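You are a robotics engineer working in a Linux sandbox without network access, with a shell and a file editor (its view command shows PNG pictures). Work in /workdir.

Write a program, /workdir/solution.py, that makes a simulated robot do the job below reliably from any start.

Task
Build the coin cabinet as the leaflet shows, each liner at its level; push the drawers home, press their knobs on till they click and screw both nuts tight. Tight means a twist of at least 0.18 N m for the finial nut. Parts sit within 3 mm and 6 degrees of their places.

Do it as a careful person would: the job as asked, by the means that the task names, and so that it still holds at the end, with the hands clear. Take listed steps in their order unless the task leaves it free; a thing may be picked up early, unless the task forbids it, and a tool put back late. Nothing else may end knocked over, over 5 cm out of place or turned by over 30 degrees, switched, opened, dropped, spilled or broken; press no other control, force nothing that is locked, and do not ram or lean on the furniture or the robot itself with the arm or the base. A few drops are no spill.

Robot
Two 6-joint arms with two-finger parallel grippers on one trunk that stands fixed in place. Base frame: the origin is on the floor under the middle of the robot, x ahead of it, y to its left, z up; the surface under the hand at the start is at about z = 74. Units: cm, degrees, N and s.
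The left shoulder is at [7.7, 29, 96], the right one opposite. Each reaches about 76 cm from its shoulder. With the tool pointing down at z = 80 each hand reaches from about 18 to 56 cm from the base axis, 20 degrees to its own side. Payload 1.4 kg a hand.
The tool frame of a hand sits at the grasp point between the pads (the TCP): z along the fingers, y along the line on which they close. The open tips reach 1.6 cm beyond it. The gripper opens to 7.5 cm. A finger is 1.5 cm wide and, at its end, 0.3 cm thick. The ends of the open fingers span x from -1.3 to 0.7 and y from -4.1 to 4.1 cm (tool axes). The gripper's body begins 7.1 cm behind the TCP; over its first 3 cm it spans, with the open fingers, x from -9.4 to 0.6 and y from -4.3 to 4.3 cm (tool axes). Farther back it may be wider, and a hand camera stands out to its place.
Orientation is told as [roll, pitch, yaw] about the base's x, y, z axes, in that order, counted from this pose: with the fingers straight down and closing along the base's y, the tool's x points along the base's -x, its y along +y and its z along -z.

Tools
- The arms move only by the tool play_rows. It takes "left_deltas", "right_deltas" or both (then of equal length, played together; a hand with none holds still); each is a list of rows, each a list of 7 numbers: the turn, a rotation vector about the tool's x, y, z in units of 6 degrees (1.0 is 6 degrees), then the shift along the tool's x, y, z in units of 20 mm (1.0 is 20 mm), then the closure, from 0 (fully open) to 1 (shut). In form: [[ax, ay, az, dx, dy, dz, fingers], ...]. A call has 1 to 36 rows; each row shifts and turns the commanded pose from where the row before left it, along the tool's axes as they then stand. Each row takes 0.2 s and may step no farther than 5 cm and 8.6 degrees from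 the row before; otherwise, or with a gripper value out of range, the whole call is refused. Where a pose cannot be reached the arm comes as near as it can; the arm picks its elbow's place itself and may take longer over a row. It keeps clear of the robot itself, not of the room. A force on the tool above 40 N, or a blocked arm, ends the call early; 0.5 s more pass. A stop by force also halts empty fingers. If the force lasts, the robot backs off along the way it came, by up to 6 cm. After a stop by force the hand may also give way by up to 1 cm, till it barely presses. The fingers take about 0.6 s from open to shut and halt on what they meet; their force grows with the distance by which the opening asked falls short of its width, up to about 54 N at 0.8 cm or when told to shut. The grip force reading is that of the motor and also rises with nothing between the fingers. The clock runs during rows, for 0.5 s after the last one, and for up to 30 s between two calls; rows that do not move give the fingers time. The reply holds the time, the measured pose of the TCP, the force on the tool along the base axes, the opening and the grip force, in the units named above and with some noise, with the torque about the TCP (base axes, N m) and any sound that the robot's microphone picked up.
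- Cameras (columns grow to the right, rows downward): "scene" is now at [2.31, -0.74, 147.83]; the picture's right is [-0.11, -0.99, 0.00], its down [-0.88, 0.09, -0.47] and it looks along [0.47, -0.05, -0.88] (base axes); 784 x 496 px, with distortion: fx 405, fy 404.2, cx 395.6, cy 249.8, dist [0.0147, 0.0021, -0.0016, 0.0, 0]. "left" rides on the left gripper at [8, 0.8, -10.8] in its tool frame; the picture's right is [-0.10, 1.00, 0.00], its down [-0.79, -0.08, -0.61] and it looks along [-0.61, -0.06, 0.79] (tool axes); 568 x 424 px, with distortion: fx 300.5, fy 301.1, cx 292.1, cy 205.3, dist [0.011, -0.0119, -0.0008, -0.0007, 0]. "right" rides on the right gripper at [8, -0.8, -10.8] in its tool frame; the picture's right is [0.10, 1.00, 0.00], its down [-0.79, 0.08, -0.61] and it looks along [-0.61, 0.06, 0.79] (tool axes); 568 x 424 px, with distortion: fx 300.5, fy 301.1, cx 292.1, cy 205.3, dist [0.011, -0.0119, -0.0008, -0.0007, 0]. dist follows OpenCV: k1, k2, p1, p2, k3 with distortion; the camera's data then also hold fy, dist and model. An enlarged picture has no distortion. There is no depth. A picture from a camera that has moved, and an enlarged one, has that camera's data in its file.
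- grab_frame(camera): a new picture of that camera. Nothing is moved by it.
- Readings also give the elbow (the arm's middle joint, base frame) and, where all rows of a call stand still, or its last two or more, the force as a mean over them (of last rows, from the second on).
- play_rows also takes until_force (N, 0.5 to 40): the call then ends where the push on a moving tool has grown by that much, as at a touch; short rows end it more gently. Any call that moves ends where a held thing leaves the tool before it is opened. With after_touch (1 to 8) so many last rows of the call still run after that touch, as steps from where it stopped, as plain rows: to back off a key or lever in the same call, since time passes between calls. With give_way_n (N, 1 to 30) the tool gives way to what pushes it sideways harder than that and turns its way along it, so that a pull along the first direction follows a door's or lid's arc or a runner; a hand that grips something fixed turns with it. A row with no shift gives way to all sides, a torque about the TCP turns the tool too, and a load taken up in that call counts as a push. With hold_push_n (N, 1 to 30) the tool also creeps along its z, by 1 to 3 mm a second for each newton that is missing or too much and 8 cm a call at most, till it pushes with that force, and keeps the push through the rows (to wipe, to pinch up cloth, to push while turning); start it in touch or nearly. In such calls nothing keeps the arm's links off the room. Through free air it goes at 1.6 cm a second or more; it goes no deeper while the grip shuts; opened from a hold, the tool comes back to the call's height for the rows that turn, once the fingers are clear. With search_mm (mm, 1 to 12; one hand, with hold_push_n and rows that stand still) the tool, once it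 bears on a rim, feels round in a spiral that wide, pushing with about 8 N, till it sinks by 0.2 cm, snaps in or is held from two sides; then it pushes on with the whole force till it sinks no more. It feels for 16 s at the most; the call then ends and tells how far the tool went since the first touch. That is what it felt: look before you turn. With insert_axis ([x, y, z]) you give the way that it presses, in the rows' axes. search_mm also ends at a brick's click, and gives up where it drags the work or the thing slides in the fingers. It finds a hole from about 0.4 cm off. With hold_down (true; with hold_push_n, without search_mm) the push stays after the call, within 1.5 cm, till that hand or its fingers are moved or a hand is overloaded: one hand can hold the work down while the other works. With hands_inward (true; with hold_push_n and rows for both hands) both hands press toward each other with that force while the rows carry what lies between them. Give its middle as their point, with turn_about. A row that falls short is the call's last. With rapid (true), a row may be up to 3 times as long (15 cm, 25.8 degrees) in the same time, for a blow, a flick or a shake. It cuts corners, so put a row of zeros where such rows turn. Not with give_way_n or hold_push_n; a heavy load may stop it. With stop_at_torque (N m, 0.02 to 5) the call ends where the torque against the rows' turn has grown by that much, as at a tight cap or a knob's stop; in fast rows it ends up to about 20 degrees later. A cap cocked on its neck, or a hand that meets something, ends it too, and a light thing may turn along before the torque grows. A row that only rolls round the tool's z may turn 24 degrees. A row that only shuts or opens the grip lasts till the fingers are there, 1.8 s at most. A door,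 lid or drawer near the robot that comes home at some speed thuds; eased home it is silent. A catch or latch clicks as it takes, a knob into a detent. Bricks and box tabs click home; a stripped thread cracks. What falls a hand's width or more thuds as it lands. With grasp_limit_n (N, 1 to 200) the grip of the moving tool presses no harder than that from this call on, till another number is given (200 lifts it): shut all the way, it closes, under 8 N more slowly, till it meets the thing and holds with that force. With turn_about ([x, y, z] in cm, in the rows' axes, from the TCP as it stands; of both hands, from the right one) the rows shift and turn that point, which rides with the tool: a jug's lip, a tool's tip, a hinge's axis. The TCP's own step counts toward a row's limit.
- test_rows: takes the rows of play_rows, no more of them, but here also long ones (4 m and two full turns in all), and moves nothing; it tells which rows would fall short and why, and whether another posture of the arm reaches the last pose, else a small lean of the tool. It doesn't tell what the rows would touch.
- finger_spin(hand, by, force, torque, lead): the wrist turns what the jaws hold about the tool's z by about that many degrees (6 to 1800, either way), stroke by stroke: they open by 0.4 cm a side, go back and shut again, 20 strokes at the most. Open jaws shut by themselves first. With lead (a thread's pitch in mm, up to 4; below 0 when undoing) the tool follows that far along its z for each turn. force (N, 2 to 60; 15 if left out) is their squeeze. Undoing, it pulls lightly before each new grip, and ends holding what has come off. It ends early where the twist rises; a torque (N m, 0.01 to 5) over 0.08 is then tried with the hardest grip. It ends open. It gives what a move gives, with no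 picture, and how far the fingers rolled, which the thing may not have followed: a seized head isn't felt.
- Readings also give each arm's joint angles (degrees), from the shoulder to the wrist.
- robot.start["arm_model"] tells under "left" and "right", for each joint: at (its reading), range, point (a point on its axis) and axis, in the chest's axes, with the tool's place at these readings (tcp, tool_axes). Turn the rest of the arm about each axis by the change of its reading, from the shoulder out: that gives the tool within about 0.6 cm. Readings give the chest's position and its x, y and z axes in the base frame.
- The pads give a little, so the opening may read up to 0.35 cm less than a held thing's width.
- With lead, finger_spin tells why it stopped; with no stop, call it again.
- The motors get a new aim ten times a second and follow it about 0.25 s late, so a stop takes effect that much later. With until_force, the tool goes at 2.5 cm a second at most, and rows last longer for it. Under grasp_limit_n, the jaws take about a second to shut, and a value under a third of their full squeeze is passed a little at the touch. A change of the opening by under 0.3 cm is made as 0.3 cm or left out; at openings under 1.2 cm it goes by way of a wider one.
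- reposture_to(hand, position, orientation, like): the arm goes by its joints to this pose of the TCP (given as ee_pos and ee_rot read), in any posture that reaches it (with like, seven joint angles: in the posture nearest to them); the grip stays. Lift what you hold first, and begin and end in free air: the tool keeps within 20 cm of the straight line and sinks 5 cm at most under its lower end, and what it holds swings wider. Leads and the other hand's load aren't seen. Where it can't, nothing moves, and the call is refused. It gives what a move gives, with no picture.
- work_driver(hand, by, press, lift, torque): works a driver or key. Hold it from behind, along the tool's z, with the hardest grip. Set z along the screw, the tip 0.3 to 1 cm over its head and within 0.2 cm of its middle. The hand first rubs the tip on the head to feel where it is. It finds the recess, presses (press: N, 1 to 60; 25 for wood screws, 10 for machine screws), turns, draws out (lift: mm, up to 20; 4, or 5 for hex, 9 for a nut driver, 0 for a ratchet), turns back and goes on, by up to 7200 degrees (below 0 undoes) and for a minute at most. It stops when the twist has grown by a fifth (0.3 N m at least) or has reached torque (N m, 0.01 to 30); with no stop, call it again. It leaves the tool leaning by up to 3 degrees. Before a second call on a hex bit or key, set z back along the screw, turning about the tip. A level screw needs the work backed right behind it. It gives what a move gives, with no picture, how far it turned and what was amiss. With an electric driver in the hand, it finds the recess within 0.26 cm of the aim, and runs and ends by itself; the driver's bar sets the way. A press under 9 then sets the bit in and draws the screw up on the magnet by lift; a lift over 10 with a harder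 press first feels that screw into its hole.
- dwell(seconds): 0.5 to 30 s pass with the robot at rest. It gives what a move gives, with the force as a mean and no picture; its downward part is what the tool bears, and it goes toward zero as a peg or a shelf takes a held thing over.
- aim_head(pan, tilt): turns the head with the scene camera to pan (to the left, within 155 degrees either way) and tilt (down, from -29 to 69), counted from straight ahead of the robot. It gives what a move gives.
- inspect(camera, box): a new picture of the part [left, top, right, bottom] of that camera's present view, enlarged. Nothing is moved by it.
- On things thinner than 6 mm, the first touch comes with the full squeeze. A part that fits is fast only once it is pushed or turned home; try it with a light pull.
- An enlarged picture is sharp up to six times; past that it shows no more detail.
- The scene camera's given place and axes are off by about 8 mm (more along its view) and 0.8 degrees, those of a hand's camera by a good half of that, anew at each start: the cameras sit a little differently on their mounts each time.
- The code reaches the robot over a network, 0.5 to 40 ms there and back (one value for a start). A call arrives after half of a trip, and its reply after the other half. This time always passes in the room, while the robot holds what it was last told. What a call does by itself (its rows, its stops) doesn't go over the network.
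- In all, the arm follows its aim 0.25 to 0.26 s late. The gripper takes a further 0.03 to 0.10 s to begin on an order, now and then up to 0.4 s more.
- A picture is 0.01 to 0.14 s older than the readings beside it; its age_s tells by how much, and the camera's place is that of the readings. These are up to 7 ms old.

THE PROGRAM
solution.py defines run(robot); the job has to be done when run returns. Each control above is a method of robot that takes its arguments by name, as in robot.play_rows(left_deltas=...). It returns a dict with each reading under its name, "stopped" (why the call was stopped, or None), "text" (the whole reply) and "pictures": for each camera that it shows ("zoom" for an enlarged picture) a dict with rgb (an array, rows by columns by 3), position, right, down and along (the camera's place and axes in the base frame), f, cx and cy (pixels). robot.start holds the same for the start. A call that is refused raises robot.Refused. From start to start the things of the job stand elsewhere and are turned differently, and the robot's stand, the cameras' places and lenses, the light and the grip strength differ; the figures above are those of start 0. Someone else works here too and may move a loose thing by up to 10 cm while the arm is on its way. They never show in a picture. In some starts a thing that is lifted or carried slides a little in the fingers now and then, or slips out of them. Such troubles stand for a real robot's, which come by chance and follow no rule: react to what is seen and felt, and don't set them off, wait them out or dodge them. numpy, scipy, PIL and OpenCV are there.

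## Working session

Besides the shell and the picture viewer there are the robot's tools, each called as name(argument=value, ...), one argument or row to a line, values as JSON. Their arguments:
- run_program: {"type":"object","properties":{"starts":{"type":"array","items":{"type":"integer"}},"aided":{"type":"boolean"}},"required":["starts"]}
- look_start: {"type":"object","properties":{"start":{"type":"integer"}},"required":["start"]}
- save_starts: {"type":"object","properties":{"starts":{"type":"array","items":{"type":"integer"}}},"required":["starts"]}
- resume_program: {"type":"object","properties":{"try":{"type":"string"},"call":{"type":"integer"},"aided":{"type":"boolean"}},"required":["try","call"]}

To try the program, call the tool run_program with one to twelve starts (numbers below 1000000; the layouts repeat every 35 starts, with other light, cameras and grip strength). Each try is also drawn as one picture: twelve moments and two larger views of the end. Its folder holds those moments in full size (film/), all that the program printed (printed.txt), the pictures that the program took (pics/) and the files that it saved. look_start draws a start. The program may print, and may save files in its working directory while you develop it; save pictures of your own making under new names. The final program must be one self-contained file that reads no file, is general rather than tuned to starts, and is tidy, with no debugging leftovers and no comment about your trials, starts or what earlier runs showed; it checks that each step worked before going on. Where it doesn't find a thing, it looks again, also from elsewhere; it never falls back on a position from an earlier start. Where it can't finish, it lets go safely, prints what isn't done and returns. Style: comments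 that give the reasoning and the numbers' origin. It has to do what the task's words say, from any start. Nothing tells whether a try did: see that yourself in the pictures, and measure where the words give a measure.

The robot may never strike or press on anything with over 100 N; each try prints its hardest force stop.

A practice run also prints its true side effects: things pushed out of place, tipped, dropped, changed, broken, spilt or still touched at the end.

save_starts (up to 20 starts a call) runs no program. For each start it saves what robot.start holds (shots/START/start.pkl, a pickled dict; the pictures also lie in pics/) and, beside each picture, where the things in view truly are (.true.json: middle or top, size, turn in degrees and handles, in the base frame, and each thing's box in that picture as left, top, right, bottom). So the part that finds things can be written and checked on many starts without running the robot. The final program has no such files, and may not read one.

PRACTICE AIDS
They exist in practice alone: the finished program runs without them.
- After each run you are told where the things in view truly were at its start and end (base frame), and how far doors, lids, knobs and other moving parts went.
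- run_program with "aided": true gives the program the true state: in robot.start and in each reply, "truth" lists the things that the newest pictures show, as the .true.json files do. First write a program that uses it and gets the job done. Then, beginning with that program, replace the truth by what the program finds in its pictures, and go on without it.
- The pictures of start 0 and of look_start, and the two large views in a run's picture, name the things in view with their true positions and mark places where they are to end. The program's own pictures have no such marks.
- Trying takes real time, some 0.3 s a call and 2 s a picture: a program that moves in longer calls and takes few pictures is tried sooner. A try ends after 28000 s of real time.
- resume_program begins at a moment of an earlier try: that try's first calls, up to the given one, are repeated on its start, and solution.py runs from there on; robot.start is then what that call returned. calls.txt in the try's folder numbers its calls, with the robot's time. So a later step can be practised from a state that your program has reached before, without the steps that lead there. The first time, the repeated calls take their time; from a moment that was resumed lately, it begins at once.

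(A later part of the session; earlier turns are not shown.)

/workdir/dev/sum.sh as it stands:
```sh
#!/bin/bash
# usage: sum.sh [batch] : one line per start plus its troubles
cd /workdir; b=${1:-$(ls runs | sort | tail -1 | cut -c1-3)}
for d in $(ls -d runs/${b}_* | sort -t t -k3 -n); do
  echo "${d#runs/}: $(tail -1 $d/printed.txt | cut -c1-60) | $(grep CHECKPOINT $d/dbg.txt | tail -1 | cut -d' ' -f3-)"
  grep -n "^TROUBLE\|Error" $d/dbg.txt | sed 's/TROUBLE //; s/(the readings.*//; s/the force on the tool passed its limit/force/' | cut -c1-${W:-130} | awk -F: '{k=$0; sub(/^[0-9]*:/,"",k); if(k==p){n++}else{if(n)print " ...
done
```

run_program(
  starts=[91,100,104,105,71,74,75,79,80,83,93,101],
)

```text
start 91: the program ran to its end; ended at 2637 s after 1957 calls; force stops 0; side effects: none; picture: runs/054_start91/film.png
truly, at the start (base frame, cm): cabinet plinth middle [54.8, -7.0, 82.0], turned -86.0 degrees; cabinet side middle [58.2, 31.0, 80.8], turned 180.0 degrees; cabinet side middle [58.2, 13.0, 80.8], turned -180.0 degrees; cabinet back middle [63.7, 22.0, 80.5], turned -90.0 degrees; coin drawer middle [37.3, 29.5, 75.9], turned -90.0 degrees; dime liner middle [47.1, -24.7, 75.7], turned -90.0 degrees; coin drawer middle [37.3, 14.5, 75.9], turned -90.0 degrees; cent liner middle [36.3, -24.7, 75.7], turned -90.0 degrees; coin drawer middle [49.7, 29.5, 75.9], turned -90.0 degrees; nickel liner middle [47.1, -37.7, 75.7], turned -90.0 degrees; coin drawer middle [49.7, 14.5, 75.9], turned -90.0 degrees; quarter liner middle [36.3, -37.7, 75.7], turned -90.0 degrees; cabinet top middle [59.3, -27.3, 76.8], turned -90.0 degrees; name board middle [63.7, -44.0, 76.8], turned -90.0 degrees; drawer knob middle [34.5, -47.7, 76.1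], turned -90.0 degrees; drawer knob middle [49.6, -45.2, 75.7], turned 42.0 degrees
truly, at the end (base frame, cm): cabinet plinth middle [44.6, -6.6, 82.0], turned -99.0 degrees; cabinet side middle [45.5, -0.4, 81.4], turned -99.0 degrees; cabinet side middle [43.6, -12.8, 81.4], turned 81.0 degrees; coin drawer middle [43.9, -6.4, 79.9], turned -99.0 degrees; coin drawer middle [43.9, -6.4, 76.9], turned -99.0 degrees; coin drawer middle [43.9, -6.4, 85.5], turned -99.0 degrees; coin drawer middle [43.9, -6.4, 82.7], turned -99.0 degrees; cabinet top middle [44.5, -6.6, 88.6], turned -98.0 degrees; name board middle [49.3, -7.3, 89.7], turned -98.0 degrees; drawer knob middle [38.7, -5.6, 77.0], turned -99.0 degrees; drawer knob middle [38.6, -5.6, 82.8], turned 81.0 degrees; drawer knob middle [38.6, -5.6, 85.6], turned 82.0 degrees; drawer knob middle [38.7, -5.6, 80.0], turned 81.0 degrees; finial nut middle [45.5, -0.1, 89.7], turned 1.0 degrees; finial nut middle [43.6, -13.0, 89.7], turned -31.0 degrees; liner parts board middle [47.7, -35.1, 75.0], turned -87.0 degrees
push 3: drawer 3 does not go home
push 3: drawer 3 does not go home
push 3: drawer 3 does not go home
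all done

start 100: the program ran to its end; ended at 388 s after 343 calls; force stops 0; side effects: none; picture: runs/054_start100/film.png
truly, at the start (base frame, cm): cabinet plinth middle [49.8, 15.6, 82.0], turned -94.0 degrees; cabinet side middle [53.2, 51.0, 80.8], turned 180.0 degrees; cabinet side middle [53.2, 33.0, 80.8], turned -180.0 degrees; cabinet back middle [58.7, 42.0, 80.5], turned -90.0 degrees; coin drawer middle [32.3, 49.5, 75.9], turned -90.0 degrees; dime liner middle [42.1, -4.7, 75.7], turned -90.0 degrees; coin drawer middle [32.3, 34.5, 75.9], turned -90.0 degrees; cent liner middle [29.1, -4.4, 75.7], turned -10.0 degrees; coin drawer middle [44.7, 49.5, 75.9], turned -90.0 degrees; nickel liner middle [42.1, -17.7, 75.7], turned -90.0 degrees; coin drawer middle [44.7, 34.5, 75.9], turned -90.0 degrees; quarter liner middle [27.9, -20.7, 75.7], turned 90.0 degrees; cabinet top middle [54.3, -7.3, 76.8], turned -90.0 degrees; name board middle [58.7, -24.0, 76.8], turned -90.0 degrees; drawer knob middle [37.0, -27.3, 75.7], turned -139.0 degrees; drawer knob middle [43.0, -25.7, 75.7], turned 49.0 degrees
truly, at the end (base frame, cm): cabinet plinth middle [40.1, 13.8, 82.0], turned -91.0 degrees; cabinet side middle [29.2, 18.1, 80.0], turned 170.0 degrees; cabinet side middle [52.7, 32.8, 80.8], turned 178.0 degrees; cabinet back middle [58.5, 41.6, 80.5], turned -92.0 degrees; coin drawer middle [32.3, 49.9, 75.9], turned -92.0 degrees; dime liner middle [42.1, -4.7, 75.7], turned -90.0 degrees; coin drawer middle [31.8, 35.0, 75.9], turned -92.0 degrees; cent liner middle [29.1, -4.4, 75.7], turned -10.0 degrees; coin drawer middle [44.7, 49.5, 75.9], turned -92.0 degrees; nickel liner middle [42.1, -17.7, 75.7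], turned -90.0 degrees; coin drawer middle [44.2, 34.5, 75.9], turned -92.0 degrees; quarter liner middle [27.9, -20.7, 75.7], turned 90.0 degrees; cabinet top middle [54.3, -7.3, 76.8], turned -90.0 degrees; name board middle [58.7, -24.0, 76.8], turned -90.0 degrees; drawer knob middle [37.0, -27.3, 75.7], turned -139.0 degrees; drawer knob middle [43.0, -25.7, 75.7], turned 49.0 degrees
left side: the left arm stopped in row 6 (left hand): the held thing left the tool; the commanded pose is now the measured one
left side: the left side is not where or as it was
left side: no hand can bring the left side to its place
left side: no hand can bring the left side to its place
left side: no hand can bring the left side to its place
left side: no hand can bring the left side to its place
left side: no hand can bring the left side to its place
left side: no hand can bring the left side to its place
left side: no hand can bring the left side to its place
left side: no hand can bring the left side to its place
not done: left side

start 104: the program ran to its end; ended at 2271 s after 1633 calls; force stops 0; side effects: none; picture: runs/054_start104/film.png
truly, at the start (base frame, cm): cabinet plinth middle [54.2, 8.4, 82.0], turned -103.0 degrees; cabinet side middle [58.2, 46.0, 80.8], turned -180.0 degrees; cabinet side middle [58.2, 28.0, 80.8], turned -180.0 degrees; cabinet back middle [63.7, 37.0, 80.5], turned -90.0 degrees; coin drawer middle [37.3, 44.5, 75.9], turned -90.0 degrees; dime liner middle [47.1, -9.7, 75.7], turned -90.0 degrees; coin drawer middle [37.3, 29.5, 75.9], turned -90.0 degrees; cent liner middle [36.3, -9.7, 75.7], turned -90.0 degrees; coin drawer middle [49.7, 44.5, 75.9], turned -90.0 degrees; nickel liner middle [47.1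, -22.7, 75.7], turned -90.0 degrees; coin drawer middle [49.7, 29.5, 75.9], turned -90.0 degrees; quarter liner middle [36.3, -22.7, 75.7], turned -90.0 degrees; cabinet top middle [59.3, -12.3, 76.8], turned -90.0 degrees; name board middle [63.7, -29.0, 76.8], turned -90.0 degrees; drawer knob middle [34.5, -32.7, 76.1], turned -90.0 degrees; drawer knob middle [39.7, -32.7, 76.1], turned -90.0 degrees
truly, at the end (base frame, cm): cabinet plinth middle [43.9, 8.6, 82.0], turned -100.0 degrees; cabinet side middle [45.0, 14.8, 81.4], turned -100.0 degrees; cabinet side middle [42.8, 2.5, 81.4], turned 81.0 degrees; cabinet back middle [48.6, 7.9, 81.5], turned 80.0 degrees; coin drawer middle [43.2, 8.8, 79.9], turned -100.0 degrees; dime liner middle [43.3, 8.8, 77.1], turned -100.0 degrees; coin drawer middle [43.2, 8.8, 76.9], turned -100.0 degrees; cent liner middle [43.4, 8.7, 80.1], turned 80.0 degrees; coin drawer middle [43.2, 8.8, 85.5], turned -99.0 degrees; nickel liner middle [43.3, 8.8, 82.9], turned -100.0 degrees; coin drawer middle [43.2, 8.8, 82.7], turned -100.0 degrees; cabinet top middle [43.8, 8.6, 88.6], turned -99.0 degrees; name board middle [48.6, 7.9, 89.7], turned -99.0 degrees; drawer knob middle [37.9, 9.7, 77.0], turned 80.0 degrees; drawer knob middle [38.0, 9.7, 80.0], turned 80.0 degrees; drawer knob middle [37.9, 9.6, 85.6], turned -99.0 degrees
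all done

start 105: the program ran to its end; ended at 2418 s after 1753 calls; force stops 0; side effects: none; picture: runs/054_start105/film.png
truly, at the start (base frame, cm): cabinet plinth middle [51.1, -2.7, 82.0], turned -92.0 degrees; cabinet side middle [52.9, 35.8, 80.8], turned 179.0 degrees; cabinet side middle [52.6, 17.8, 80.8], turned 179.0 degrees; cabinet back middle [58.2, 26.7, 80.5], turned -91.0 degrees; coin drawer middle [31.9, 34.6, 75.9], turned -91.0 degrees; dime liner middle [42.1, -19.7, 75.7], turned -90.0 degrees; coin drawer middle [31.7, 19.6, 75.9], turned -91.0 degrees; cent liner middle [28.6, -13.6, 75.7], turned -116.0 degrees; coin drawer middle [44.3, 34.4, 75.9], turned -91.0 degrees; nickel liner middle [42.1, -32.7, 75.7], turned -90.0 degrees; coin drawer middle [44.1, 19.4, 75.9], turned -91.0 degrees; quarter liner middle [31.3, -32.7, 75.7], turned -90.0 degrees; cabinet top middle [54.3, -22.3, 76.8], turned -90.0 degrees; name board middle [58.7, -39.0, 76.8], turned -90.0 degrees; drawer knob middle [30.6, -45.1, 75.7], turned -134.0 degrees; drawer knob middle [34.7, -42.7, 76.1], turned -90.0 degrees
truly, at the end (base frame, cm): cabinet plinth middle [44.3, -1.4, 82.0], turned -100.0 degrees; cabinet side middle [45.5, 4.8, 81.4], turned -100.0 degrees; cabinet side middle [43.2, -7.6, 81.4], turned 79.0 degrees; cabinet back middle [49.1, -2.2, 81.5], turned -100.0 degrees; coin drawer middle [43.7, -1.2, 79.9], turned -100.0 degrees; dime liner middle [43.8, -1.2, 77.1], turned -100.0 degrees; coin drawer middle [43.7, -1.2, 76.9], turned -100.0 degrees; cent liner middle [43.9, -1.2, 80.1], turned 80.0 degrees; coin drawer middle [43.7, -1.3, 85.5], turned -100.0 degrees; nickel liner middle [43.8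, -1.2, 82.9], turned 79.0 degrees; coin drawer middle [43.6, -1.3, 82.7], turned -101.0 degrees; cabinet top middle [44.3, -1.3, 88.6], turned -101.0 degrees; name board middle [49.0, -2.2, 89.7], turned -101.0 degrees; drawer knob middle [38.4, -0.3, 85.6], turned -100.0 degrees; drawer knob middle [38.4, -0.2, 77.0], turned 80.0 degrees; drawer knob middle [38.4, -0.2, 80.0], turned -100.0 degrees
drawer 1: the left arm stopped in row 5 (left hand): the held thing left the tool; the commanded pose is now the measured one
all done

start 71: the program ran to its end; ended at 2398 s after 1711 calls; force stops 0; side effects: none; picture: runs/054_start71/film.png
truly, at the start (base frame, cm): cabinet plinth middle [58.1, -1.8, 82.0], turned -89.0 degrees; cabinet side middle [58.2, 36.0, 80.8], turned 180.0 degrees; cabinet side middle [58.2, 18.0, 80.8], turned -180.0 degrees; cabinet back middle [63.7, 27.0, 80.5], turned -90.0 degrees; coin drawer middle [37.3, 34.5, 75.9], turned -90.0 degrees; dime liner middle [46.2, -22.1, 75.7], turned 94.0 degrees; coin drawer middle [37.3, 19.5, 75.9], turned -90.0 degrees; cent liner middle [36.3, -19.7, 75.7], turned -90.0 degrees; coin drawer middle [49.7, 34.5, 75.9], turned -90.0 degrees; nickel liner middle [46.6, -34.8, 75.7], turned 93.0 degrees; coin drawer middle [49.7, 19.5, 75.9], turned -90.0 degrees; quarter liner middle [35.0, -34.3, 75.7], turned -107.0 degrees; cabinet top middle [59.3, -22.3, 76.8], turned -90.0 degrees; name board middle [63.7, -39.0, 76.8], turned -90.0 degrees; drawer knob middle [34.5, -42.7, 76.1], turned -90.0 degrees; drawer knob middle [39.7, -42.7, 76.1], turned -90.0 degrees
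truly, at the end (base frame, cm): cabinet plinth middle [45.5, -1.5, 82.0], turned -97.0 degrees; cabinet side middle [46.3, 4.7, 81.4], turned -97.0 degrees; cabinet side middle [44.7, -7.7, 81.4], turned 83.0 degrees; cabinet back middle [50.3, -2.0, 81.5], turned -97.0 degrees; coin drawer middle [44.8, -1.4, 79.9], turned -97.0 degrees; dime liner middle [45.0, -1.3, 77.1], turned 83.0 degrees; coin drawer middle [44.8, -1.3, 76.9], turned -97.0 degrees; cent liner middle [45.0, -1.4, 80.1], turned 83.0 degrees; coin drawer middle [44.8, -1.3, 85.5], turned -97.0 degrees; nickel liner middle [45.0, -1.4, 82.9], turned -97.0 degrees; coin drawer middle [44.8, -1.4, 82.7], turned -97.0 degrees; cabinet top middle [45.4, -1.5, 88.6], turned -97.0 degrees; name board middle [50.2, -2.1, 89.7], turned -97.0 degrees; drawer knob middle [39.5, -0.7, 77.0], turned -97.0 degrees; drawer knob middle [39.5, -0.8, 80.0], turned 83.0 degrees; drawer knob middle [39.5, -0.7, 85.6], turned -97.0 degrees
knob 3: the knob 4 is not where or as it was
knob 4: the knob 1 is not where or as it was
nut 2: the nut 2 is not where or as it was
all done

start 74: the program ran to its end; ended at 2240 s after 1571 calls; force stops 0; side effects: none; picture: runs/054_start74/film.png
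truly, at the start (base frame, cm): cabinet plinth middle [49.1, 15.2, 82.0], turned -89.0 degrees; cabinet side middle [53.2, 51.0, 80.8], turned 180.0 degrees; cabinet side middle [53.2, 33.0, 80.8], turned -180.0 degrees; cabinet back middle [58.7, 42.0, 80.5], turned -90.0 degrees; coin drawer middle [32.3, 49.5, 75.9], turned -90.0 degrees; dime liner middle [42.1, -4.7, 75.7], turned -90.0 degrees; coin drawer middle [32.3, 34.5, 75.9], turned -90.0 degrees; cent liner middle [31.6, -0.6, 75.7], turned -75.0 degrees; coin drawer middle [44.7, 49.5, 75.9], turned -90.0 degrees; nickel liner middle [42.1, -17.7, 75.7], turned -90.0 degrees; coin drawer middle [44.7, 34.5, 75.9], turned -90.0 degrees; quarter liner middle [30.2, -17.4, 75.7], turned 24.0 degrees; cabinet top middle [54.3, -7.3, 76.8], turned -90.0 degrees; name board middle [58.7, -24.0, 76.8], turned -90.0 degrees; drawer knob middle [29.5, -27.7, 76.1], turned -90.0 degrees; drawer knob middle [34.7, -27.7, 76.1], turned -90.0 degrees
truly, at the end (base frame, cm): cabinet plinth middle [43.8, 14.1, 82.0], turned -100.0 degrees; cabinet side middle [45.0, 20.3, 81.4], turned -100.0 degrees; cabinet side middle [42.8, 7.9, 81.4], turned 80.0 degrees; cabinet back middle [48.6, 13.2, 81.5], turned 80.0 degrees; coin drawer middle [43.2, 14.3, 79.9], turned -100.0 degrees; dime liner middle [43.4, 14.2, 77.1], turned 80.0 degrees; coin drawer middle [43.2, 14.2, 76.9], turned -100.0 degrees; cent liner middle [43.3, 14.3, 80.1], turned 80.0 degrees; coin drawer middle [43.2, 14.3, 85.5], turned -100.0 degrees; nickel liner middle [43.4, 14.1, 82.9], turned -100.0 degrees; coin drawer middle [43.2, 14.1, 82.7], turned -100.0 degrees; cabinet top middle [43.8, 14.1, 88.6], turned -101.0 degrees; name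 board middle [48.6, 13.2, 89.7], turned -100.0 degrees; drawer knob middle [38.0, 15.2, 80.0], turned 80.0 degrees; drawer knob middle [37.9, 15.1, 77.0], turned 80.0 degrees; drawer knob middle [38.0, 15.1, 82.8], turned 80.0 degrees
all done

start 75: the program ran to its end; ended at 2419 s after 1740 calls; force stops 0; side effects: none; picture: runs/054_start75/film.png
truly, at the start (base frame, cm): cabinet plinth middle [52.7, -3.8, 82.0], turned -88.0 degrees; cabinet side middle [53.2, 31.0, 80.8], turned 180.0 degrees; cabinet side middle [53.2, 13.0, 80.8], turned -180.0 degrees; cabinet back middle [58.7, 22.0, 80.5], turned -90.0 degrees; coin drawer middle [32.3, 29.5, 75.9], turned -90.0 degrees; dime liner middle [42.1, -24.7, 75.7], turned -90.0 degrees; coin drawer middle [32.3, 14.5, 75.9], turned -90.0 degrees; cent liner middle [31.3, -24.7, 75.7], turned -90.0 degrees; coin drawer middle [44.7, 29.5, 75.9], turned -90.0 degrees; nickel liner middle [42.1, -37.7, 75.7], turned -90.0 degrees; coin drawer middle [44.7, 14.5, 75.9], turned -90.0 degrees; quarter liner middle [31.3, -37.7, 75.7], turned -90.0 degrees; cabinet top middle [54.3, -27.3, 76.8], turned -90.0 degrees; name board middle [58.7, -44.0, 76.8], turned -90.0 degrees; drawer knob middle [54.4, -44.0, 75.7], turned 140.0 degrees; drawer knob middle [49.8, -44.4, 75.7], turned -69.0 degrees
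truly, at the end (base frame, cm): cabinet plinth middle [45.4, -6.5, 82.0], turned -104.0 degrees; cabinet side middle [47.0, -0.4, 81.4], turned -104.0 degrees; cabinet side middle [43.9, -12.6, 81.4], turned 76.0 degrees; cabinet back middle [50.1, -7.7, 81.5], turned -105.0 degrees; coin drawer middle [44.8, -6.3, 79.9], turned -104.0 degrees; coin drawer middle [44.8, -6.4, 76.9], turned -104.0 degrees; coin drawer middle [44.8, -6.4, 85.5], turned -104.0 degrees; coin drawer middle [44.8, -6.4, 82.7], turned -104.0 degrees; cabinet top middle [45.4, -6.6, 88.6], turned -104.0 degrees; name board middle [50.1, -7.7, 89.7], turned -104.0 degrees; drawer knob middle [39.6, -5.1, 82.8], turned 76.0 degrees; drawer knob middle [39.6, -5.1, 77.0], turned 76.0 degrees; drawer knob middle [39.6, -5.1, 85.6], turned -104.0 degrees; drawer knob middle [39.7, -5.0, 80.0], turned 76.0 degrees; finial nut middle [43.8, -12.8, 89.7], turned 143.0 degrees; finial nut middle [47.0, -0.2, 89.7], turned -148.0 degrees
knob 4: the fingers missed the knob 4
screw 2: the nut 1 is not down on the top
all done

start 79: the program ran to its end; ended at 2467 s after 1747 calls; force stops 0; side effects: none; picture: runs/054_start79/film.png
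truly, at the start (base frame, cm): cabinet plinth middle [49.4, 4.3, 82.0], turned 92.0 degrees; cabinet side middle [48.2, 41.0, 80.8], turned -180.0 degrees; cabinet side middle [48.2, 23.0, 80.8], turned -180.0 degrees; cabinet back middle [53.7, 32.0, 80.5], turned -90.0 degrees; coin drawer middle [27.3, 39.5, 75.9], turned -90.0 degrees; dime liner middle [37.1, -14.7, 75.7], turned -90.0 degrees; coin drawer middle [27.3, 24.5, 75.9], turned -90.0 degrees; cent liner middle [23.6, -15.3, 75.7], turned 95.0 degrees; coin drawer middle [39.7, 39.5, 75.9], turned -90.0 degrees; nickel liner middle [37.1, -27.7, 75.7], turned -90.0 degrees; coin drawer middle [39.7, 24.5, 75.9], turned -90.0 degrees; quarter liner middle [23.8, -29.8, 75.7], turned -15.0 degrees; cabinet top middle [49.3, -17.3, 76.8], turned -90.0 degrees; name board middle [53.7, -34.0, 76.8], turned -90.0 degrees; drawer knob middle [24.5, -37.7, 76.1], turned -90.0 degrees; drawer knob middle [33.3, -36.3, 75.8], turned 128.0 degrees
truly, at the end (base frame, cm): cabinet plinth middle [44.1, 3.2, 82.0], turned -95.0 degrees; cabinet side middle [44.7, 9.5, 81.4], turned -95.0 degrees; cabinet side middle [43.6, -3.0, 81.4], turned 85.0 degrees; cabinet back middle [48.9, 2.8, 81.5], turned 85.0 degrees; coin drawer middle [43.5, 3.2, 79.9], turned -95.0 degrees; coin drawer middle [43.5, 3.3, 76.9], turned -95.0 degrees; coin drawer middle [43.5, 3.3, 85.5], turned -95.0 degrees; coin drawer middle [43.5, 3.3, 82.7], turned -95.0 degrees; cabinet top middle [44.1, 3.2, 88.6], turned -94.0 degrees; name board middle [48.9, 2.8, 89.7], turned -95.0 degrees; drawer knob middle [38.1, 3.8, 77.0], turned -95.0 degrees; drawer knob middle [38.2, 3.8, 85.6], turned -95.0 degrees; drawer knob middle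 [38.2, 3.8, 82.8], turned 85.0 degrees; drawer knob middle [38.2, 3.7, 80.0], turned -95.0 degrees; finial nut middle [44.7, 9.7, 89.7], turned 168.0 degrees; finial nut middle [43.5, -3.3, 89.7], turned 48.0 degrees
liner 1: the green liner is not where or as it was
knob 4: the knob 3 is not where or as it was
knob 4: the knob 3 is not where or as it was
knob 4: the knob 3 is not where or as it was
knob 4: the knob 3 is not seen in its place
all done
tidying up: the left arm fell short in row 1 (row 1: the arm would meet the robot's body; short by 1.3 cm and 1.0 degrees)

start 80: the program ran to its end; ended at 2361 s after 1645 calls; force stops 0; side effects: none; picture: runs/054_start80/film.png
truly, at the start (base frame, cm): cabinet plinth middle [49.1, 7.7, 82.0], turned 169.0 degrees; cabinet side middle [53.2, 46.0, 80.8], turned -180.0 degrees; cabinet side middle [53.2, 28.0, 80.8], turned -180.0 degrees; cabinet back middle [58.7, 37.0, 80.5], turned -90.0 degrees; coin drawer middle [32.3, 44.5, 75.9], turned -90.0 degrees; dime liner middle [42.1, -9.7, 75.7], turned -90.0 degrees; coin drawer middle [32.3, 29.5, 75.9], turned -90.0 degrees; cent liner middle [31.0, -3.6, 75.7], turned 73.0 degrees; coin drawer middle [44.7, 44.5, 75.9], turned -90.0 degrees; nickel liner middle [42.1, -22.7, 75.7], turned -90.0 degrees; coin drawer middle [44.7, 29.5, 75.9], turned -90.0 degrees; quarter liner middle [31.3, -22.7, 75.7], turned -90.0 degrees; cabinet top middle [54.3, -12.3, 76.8], turned -90.0 degrees; name board middle [58.7, -29.0, 76.8], turned -90.0 degrees; drawer knob middle [29.5, -32.7, 76.1], turned -90.0 degrees; drawer knob middle [36.2, -30.4, 75.7], turned 45.0 degrees
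truly, at the end (base frame, cm): cabinet plinth middle [43.6, 8.5, 82.0], turned -100.0 degrees; cabinet side middle [44.7, 14.6, 81.4], turned -100.0 degrees; cabinet side middle [42.6, 2.3, 81.4], turned 80.0 degrees; coin drawer middle [43.0, 8.6, 79.9], turned -100.0 degrees; coin drawer middle [43.0, 8.5, 76.9], turned -100.0 degrees; coin drawer middle [43.0, 8.6, 85.5], turned -100.0 degrees; coin drawer middle [43.0, 8.6, 82.7], turned -100.0 degrees; cabinet top middle [43.6, 8.5, 88.6], turned -100.0 degrees; name board middle [48.3, 7.7, 89.7], turned -100.0 degrees; drawer knob middle [37.7, 9.4, 77.0], turned -100.0 degrees; drawer knob middle [37.7, 9.5, 85.6], turned 80.0 degrees; drawer knob middle [37.7, 9.5, 80.0], turned -100.0 degrees; drawer knob middle [37.7, 9.5, 82.8], turned -100.0 degrees; finial nut middle [42.5, 2.1, 89.7], turned -157.0 degrees; finial nut middle [44.7, 14.9, 89.7], turned 145.0 degrees; drawer parts board middle [43.3, 37.0, 75.6], turned -92.0 degrees
all done

start 83: the program ran to its end; ended at 2312 s after 1580 calls; force stops 0; side effects: none; picture: runs/054_start83/film.png
truly, at the start (base frame, cm): cabinet plinth middle [50.5, 8.3, 82.0], turned 17.0 degrees; cabinet side middle [53.2, 46.0, 80.8], turned -180.0 degrees; cabinet side middle [53.2, 28.0, 80.8], turned -180.0 degrees; cabinet back middle [58.7, 37.0, 80.5], turned -90.0 degrees; coin drawer middle [32.3, 44.5, 75.9], turned -90.0 degrees; dime liner middle [41.0, -10.1, 75.7], turned -89.0 degrees; coin drawer middle [32.3, 29.5, 75.9], turned -90.0 degrees; cent liner middle [28.1, -11.0, 75.7], turned 168.0 degrees; coin drawer middle [44.7, 44.5, 75.9], turned -90.0 degrees; nickel liner middle [41.3, -23.1, 75.7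], turned -89.0 degrees; coin drawer middle [44.7, 29.5, 75.9], turned -90.0 degrees; quarter liner middle [30.5, -23.3, 75.7], turned -89.0 degrees; cabinet top middle [53.2, -12.4, 76.8], turned -89.0 degrees; name board middle [58.0, -29.0, 76.8], turned -89.0 degrees; drawer knob middle [28.9, -33.3, 76.1], turned -89.0 degrees; drawer knob middle [34.1, -33.2, 76.1], turned -89.0 degrees
truly, at the end (base frame, cm): cabinet plinth middle [44.8, 8.8, 82.0], turned -100.0 degrees; cabinet side middle [45.9, 15.0, 81.4], turned -100.0 degrees; cabinet side middle [43.8, 2.7, 81.4], turned 80.0 degrees; cabinet back middle [49.5, 8.0, 81.5], turned 80.0 degrees; coin drawer middle [44.2, 9.0, 79.9], turned -100.0 degrees; coin drawer middle [44.1, 9.0, 76.9], turned -100.0 degrees; coin drawer middle [44.2, 9.0, 85.5], turned -100.0 degrees; coin drawer middle [44.1, 9.0, 82.7], turned -100.0 degrees; cabinet top middle [44.9, 8.8, 88.6], turned -100.0 degrees; name board middle [49.6, 8.0, 89.7], turned -100.0 degrees; drawer knob middle [38.9, 9.9, 77.0], turned -100.0 degrees; drawer knob middle [38.9, 9.8, 80.0], turned -99.0 degrees; drawer knob middle [38.9, 9.9, 85.6], turned -100.0 degrees; drawer knob middle [38.9, 9.9, 82.8], turned -100.0 degrees; finial nut middle [45.9, 15.2, 89.7], turned -83.0 degrees; finial nut middle [43.7, 2.4, 89.7], turned -14.0 degrees
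drawer 3: the drawer 3 or its place is not seen
all done

start 93: the program ran to its end; ended at 3881 s after 2869 calls; force stops 0; side effects: none; picture: runs/054_start93/film.png
truly, at the start (base frame, cm): cabinet plinth middle [55.2, 9.1, 82.0], turned -102.0 degrees; cabinet side middle [58.2, 46.0, 80.8], turned -180.0 degrees; cabinet side middle [58.2, 28.0, 80.8], turned -180.0 degrees; cabinet back middle [63.7, 37.0, 80.5], turned -90.0 degrees; coin drawer middle [37.3, 44.5, 75.9], turned -90.0 degrees; dime liner middle [47.1, -9.7, 75.7], turned -90.0 degrees; coin drawer middle [37.3, 29.5, 75.9], turned -90.0 degrees; cent liner middle [35.0, -4.6, 75.7], turned -16.0 degrees; coin drawer middle [49.7, 44.5, 75.9], turned -90.0 degrees; nickel liner middle [47.1, -22.7, 75.7], turned -90.0 degrees; coin drawer middle [49.7, 29.5, 75.9], turned -90.0 degrees; quarter liner middle [33.6, -21.4, 75.7], turned 177.0 degrees; cabinet top middle [59.3, -12.3, 76.8], turned -90.0 degrees; name board middle [63.7, -29.0, 76.8], turned -90.0 degrees; drawer knob middle [34.5, -32.7, 76.1], turned -90.0 degrees; drawer knob middle [39.7, -32.7, 76.1], turned -90.0 degrees
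truly, at the end (base frame, cm): cabinet plinth middle [44.7, 9.3, 82.0], turned -102.0 degrees; cabinet side middle [46.0, 15.5, 81.4], turned -102.0 degrees; cabinet side middle [43.5, 3.2, 81.4], turned 78.0 degrees; coin drawer middle [44.1, 9.5, 79.9], turned -102.0 degrees; coin drawer middle [44.0, 9.5, 76.9], turned -101.0 degrees; coin drawer middle [44.1, 9.5, 85.5], turned -102.0 degrees; coin drawer middle [43.9, 9.5, 82.7], turned -102.0 degrees; cabinet top middle [44.6, 9.3, 88.6], turned -101.0 degrees; name board middle [63.4, -29.2, 76.8], turned -87.0 degrees; drawer knob middle [38.8, 10.6, 77.0], turned 78.0 degrees; drawer knob middle [38.8, 10.6, 80.0], turned 78.0 degrees; drawer knob middle [38.9, 10.6, 85.6], turned -102.0 degrees; drawer knob middle [38.7, 10.6, 82.8], turned -102.0 degrees; finial nut middle [43.4, 3.0, 89.7], turned -19.0 degrees; finial nut middle [76.1, -24.1, 75.1], turned -22.0 degrees
drawer 2: the left arm stopped in row 5 (left hand): the held thing left the tool; the commanded pose is now the measured one
knob 2: the right arm has no free way
knob 2: the right arm has no free way
knob 2: the knob 4 does not go in
nut 2: the right arm stopped in row 5 (right hand): the held thing left the tool; the commanded pose is now the measured one
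nut 2: the nut 1 is not where or as it was
nut 2: the nut 1 is not found
nut 2: the nut 1 is not found
nut 2: the nut 1 is not found
nut 2: the nut 1 is not found
nut 2: the nut 1 is not found
nut 2: the nut 1 is not found
nut 2: the nut 1 is not found
nut 2: the nut 1 is not found
not done: nut 2

start 101: the program ran to its end; ended at 432 s after 414 calls; force stops 0; side effects: none; picture: runs/054_start101/film.png
truly, at the start (base frame, cm): cabinet plinth middle [49.1, 8.5, 82.0], turned 176.0 degrees; cabinet side middle [52.9, 45.6, 80.8], turned 180.0 degrees; cabinet side middle [52.9, 27.6, 80.8], turned 180.0 degrees; cabinet back middle [58.3, 36.6, 80.5], turned -90.0 degrees; coin drawer middle [31.9, 44.2, 75.9], turned -90.0 degrees; dime liner middle [42.1, -9.7, 75.7], turned -90.0 degrees; coin drawer middle [31.9, 29.2, 75.9], turned -90.0 degrees; cent liner middle [31.3, -9.7, 75.7], turned -90.0 degrees; coin drawer middle [44.3, 44.2, 75.9], turned -90.0 degrees; nickel liner middle [42.1, -22.7, 75.7], turned -90.0 degrees; coin drawer middle [44.3, 29.2, 75.9], turned -90.0 degrees; quarter liner middle [31.3, -22.7, 75.7], turned -90.0 degrees; cabinet top middle [54.3, -12.3, 76.8], turned -90.0 degrees; name board middle [58.7, -29.0, 76.8], turned -90.0 degrees; drawer knob middle [29.5, -32.7, 76.1], turned -90.0 degrees; drawer knob middle [34.7, -32.7, 76.1], turned -90.0 degrees
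truly, at the end (base frame, cm): cabinet plinth middle [39.0, 8.6, 82.0], turned -92.0 degrees; cabinet side middle [39.2, 14.9, 81.4], turned -92.0 degrees; cabinet side middle [45.0, 29.5, 77.2], turned 152.0 degrees; cabinet back middle [58.2, 36.0, 80.5], turned -92.0 degrees; coin drawer middle [32.0, 44.4, 75.9], turned -92.0 degrees; dime liner middle [42.1, -9.7, 75.7], turned -90.0 degrees; coin drawer middle [31.5, 29.5, 75.9], turned -92.0 degrees; cent liner middle [31.3, -9.7, 75.7], turned -90.0 degrees; coin drawer middle [44.4, 44.0, 75.9], turned -92.0 degrees; nickel liner middle [42.1, -22.7, 75.7], turned -90.0 degrees; coin drawer middle [43.7, 29.1, 75.9], turned -93.0 degrees; quarter liner middle [31.3, -22.7, 75.7], turned -90.0 degrees; cabinet top middle [54.3, -12.3, 76.8], turned -90.0 degrees; name board middle [58.7, -29.0, 76.8], turned -90.0 degrees; drawer knob middle [29.5, -32.7, 76.1], turned -90.0 degrees; drawer knob middle [34.7, -32.7, 76.1], turned -90.0 degrees
right side: the left arm stopped in row 5 (left hand): the held thing left the tool; the commanded pose is now the measured one
right side: no hand can bring the right side to its place
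right side: no hand can bring the right side to its place
right side: no hand can bring the right side to its place
right side: no hand can bring the right side to its place
right side: no hand can bring the right side to its place
right side: no hand can bring the right side to its place
right side: no hand can bring the right side to its place
right side: no hand can bring the right side to its place
right side: no hand can bring the right side to its place
not done: right side
```

```bash
cd /workdir; dev/sum.sh 054 2>&1 | cut -c1-200 | head -70; W=190 dev/l 054_start100 150 330 | tail -50
```

```text
054_start71: all done | end call 1707 real 3261 t 2388.5
   984:knob 3 the knob 4 is not where or as it was 
   1084:knob 4 the knob 1 is not where or as it was 
   1426:nut 2 the nut 2 is not where or as it was 
054_start74: all done | end call 1567 real 2978 t 2230.6
054_start75: all done | end call 1737 real 3191 t 2410.5
   1086:knob 4 the fingers missed the knob 4 
   1418:screw 2 the nut 1 is not down on the top 
054_start79: tidying up: the left arm fell short in row 1 (row 1: the arm | end call 1743 real 3388 t 2459.7
   379:liner 1 the green liner is not where or as it was 
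   1090:knob 4 the knob 3 is not where or as it was 
     +2
   1321:knob 4 the knob 3 is not seen in its place 
054_start80: all done | end call 1642 real 3087 t 2352.6
054_start83: all done | end call 1577 real 3124 t 2303.1
   715:drawer 3 the drawer 3 or its place is not seen 
054_start91: all done | end call 1954 real 3504 t 2629.0
   820:push 3 drawer 3 does not go home 
     +2
054_start93: not done: nut 2 | end call 2850 real 4448 t 3849.5
   577:drawer 2 the left arm stopped in row 5 (left hand): the held thing left the tool; the commanded pose is now the measured one 
   1054:knob 2 the right arm has no free way 
     +1
   1365:knob 2 the knob 4 does not go in 
   1855:nut 2 the right arm stopped in row 5 (right hand): the held thing left the tool; the commanded pose is now the measured one 
   1933:nut 2 the nut 1 is not where or as it was 
   2039:nut 2 the nut 1 is not found 
     +7
054_start100: not done: left side | end call 323 real 895 t 351.3
   154:left side the left arm stopped in row 6 (left hand): the held thing left the tool; the commanded pose is now the measured one 
   334:left side the left side is not where or as it was 
   495:left side no hand can bring the left side to its place 
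     +7
054_start101: not done: right side | end call 397 real 732 t 393.2
   253:right side the left arm stopped in row 5 (left hand): the held thing left the tool; the commanded pose is now the measured one
   306:right side no hand can bring the right side to its place 
     +8
054_start104: all done | end call 1629 real 2956 t 2262.0
054_start105: all done | end call 1749 real 3161 t 2407.4
   460:drawer 1 the left arm stopped in row 5 (left hand): the held thing left the tool; the commanded pose is now the measured one 
150  at grip, miss [ 0.06 -0.01 0.05 -0.09 0.17 0.02] opening 3.12
152 PUT left side left [39.75 20.32 75.42] 0
153       REPLY play_rows stopped in row 6 (left hand): the held thing left the tool; the commanded pose is now the measured one {'stopped in row 6 (left hand)': 'the held thing left the too
154 TROUBLE left side the left arm stopped in row 6 (left hand): the held thing left the tool; the commanded pose is now the measured one 
211  watch left from [-17.76 -3.64 8.22] sine 0.59 [(0.8)]
213  look #14 c144 False [0.5, 0.49, 0.49] left [-0.03 -0.06 -0.07 -0.22 -0.08 0.21] 
215  look #15 c144 False [0.4, 0.37, 0.43] left [-0.05 -0.07 -0.03 -0.32 -0.09 0.18] 
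218  look #16 c144 False [0.41, 0.41, 0.46] left [-0.05 -0.07 -0.03 -0.32 -0.12 0.19] 
221  look #17 c144 False [0.57, 0.43, 0.54] left [ 0.01 -0.15 -0.03 -0.49 0.03 0.24] 
224  look #18 c144 False [0.47, 0.45, 0.45] left [-0.07 -0.05 -0.03 -0.32 -0.1 0.13] 
227  look #19 c144 False [0.52, 0.45, 0.52] left [-0.07 -0.07 -0.03 -0.49 0.06 0.13] 
230  look #20 c144 False [0.52, 0.46, 0.52] left [-0.06 -0.07 -0.03 -0.33 -0.11 0.17] 
233  look #21 c144 False [0.54, 0.47, 0.54] left [-0.07 -0.07 -0.02 -0.33 -0.11 0.17] 
236  look #22 c144 False [0.6, 0.49, 0.57] left [-0.07 -0.07 -0.02 -0.33 -0.1 0.16] 
239  look #23 c144 False [0.61, 0.52, 0.61] left [-0.07 -0.07 -0.02 -0.33 -0.12 0.18] 
242  look #24 c144 False [0.6, 0.53, 0.61] left [-0.07 -0.07 -0.02 -0.33 -0.11 0.18] 
245  look #25 c144 False [0.6, 0.53, 0.59] left [-0.08 -0.08 -0.03 -0.49 0.07 0.14] 
248  look #26 c144 False [0.61, 0.52, 0.6] left [-0.07 -0.08 -0.02 -0.33 -0.1 0.19] 
251  look #27 c144 False [0.62, 0.54, 0.62] left [-0.06 -0.08 -0.03 -0.32 -0.13 0.21] 
254  look #28 c144 False [0.63, 0.59, 0.58] left [-0.08 -0.1 -0.03 -0.49 0.06 0.17] 
313  watch left from [-14.53 27.34 14.41] sine 0.95 []
315  look #29 c161 True [0.92] left [-0.11 0.06 -0.09 0.19 0.1 -0.27] | 80 90 92 94 97 98
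328 looked around (2, 14, 0) []
330 TAKE left side left score -0.1 tcp [-3.68 0. 11.25] z [ 0.5 0. -0.87] x [-0.87 0. -0.5 ] to (array([39.75, 20.42, 75.41]), -1)
```

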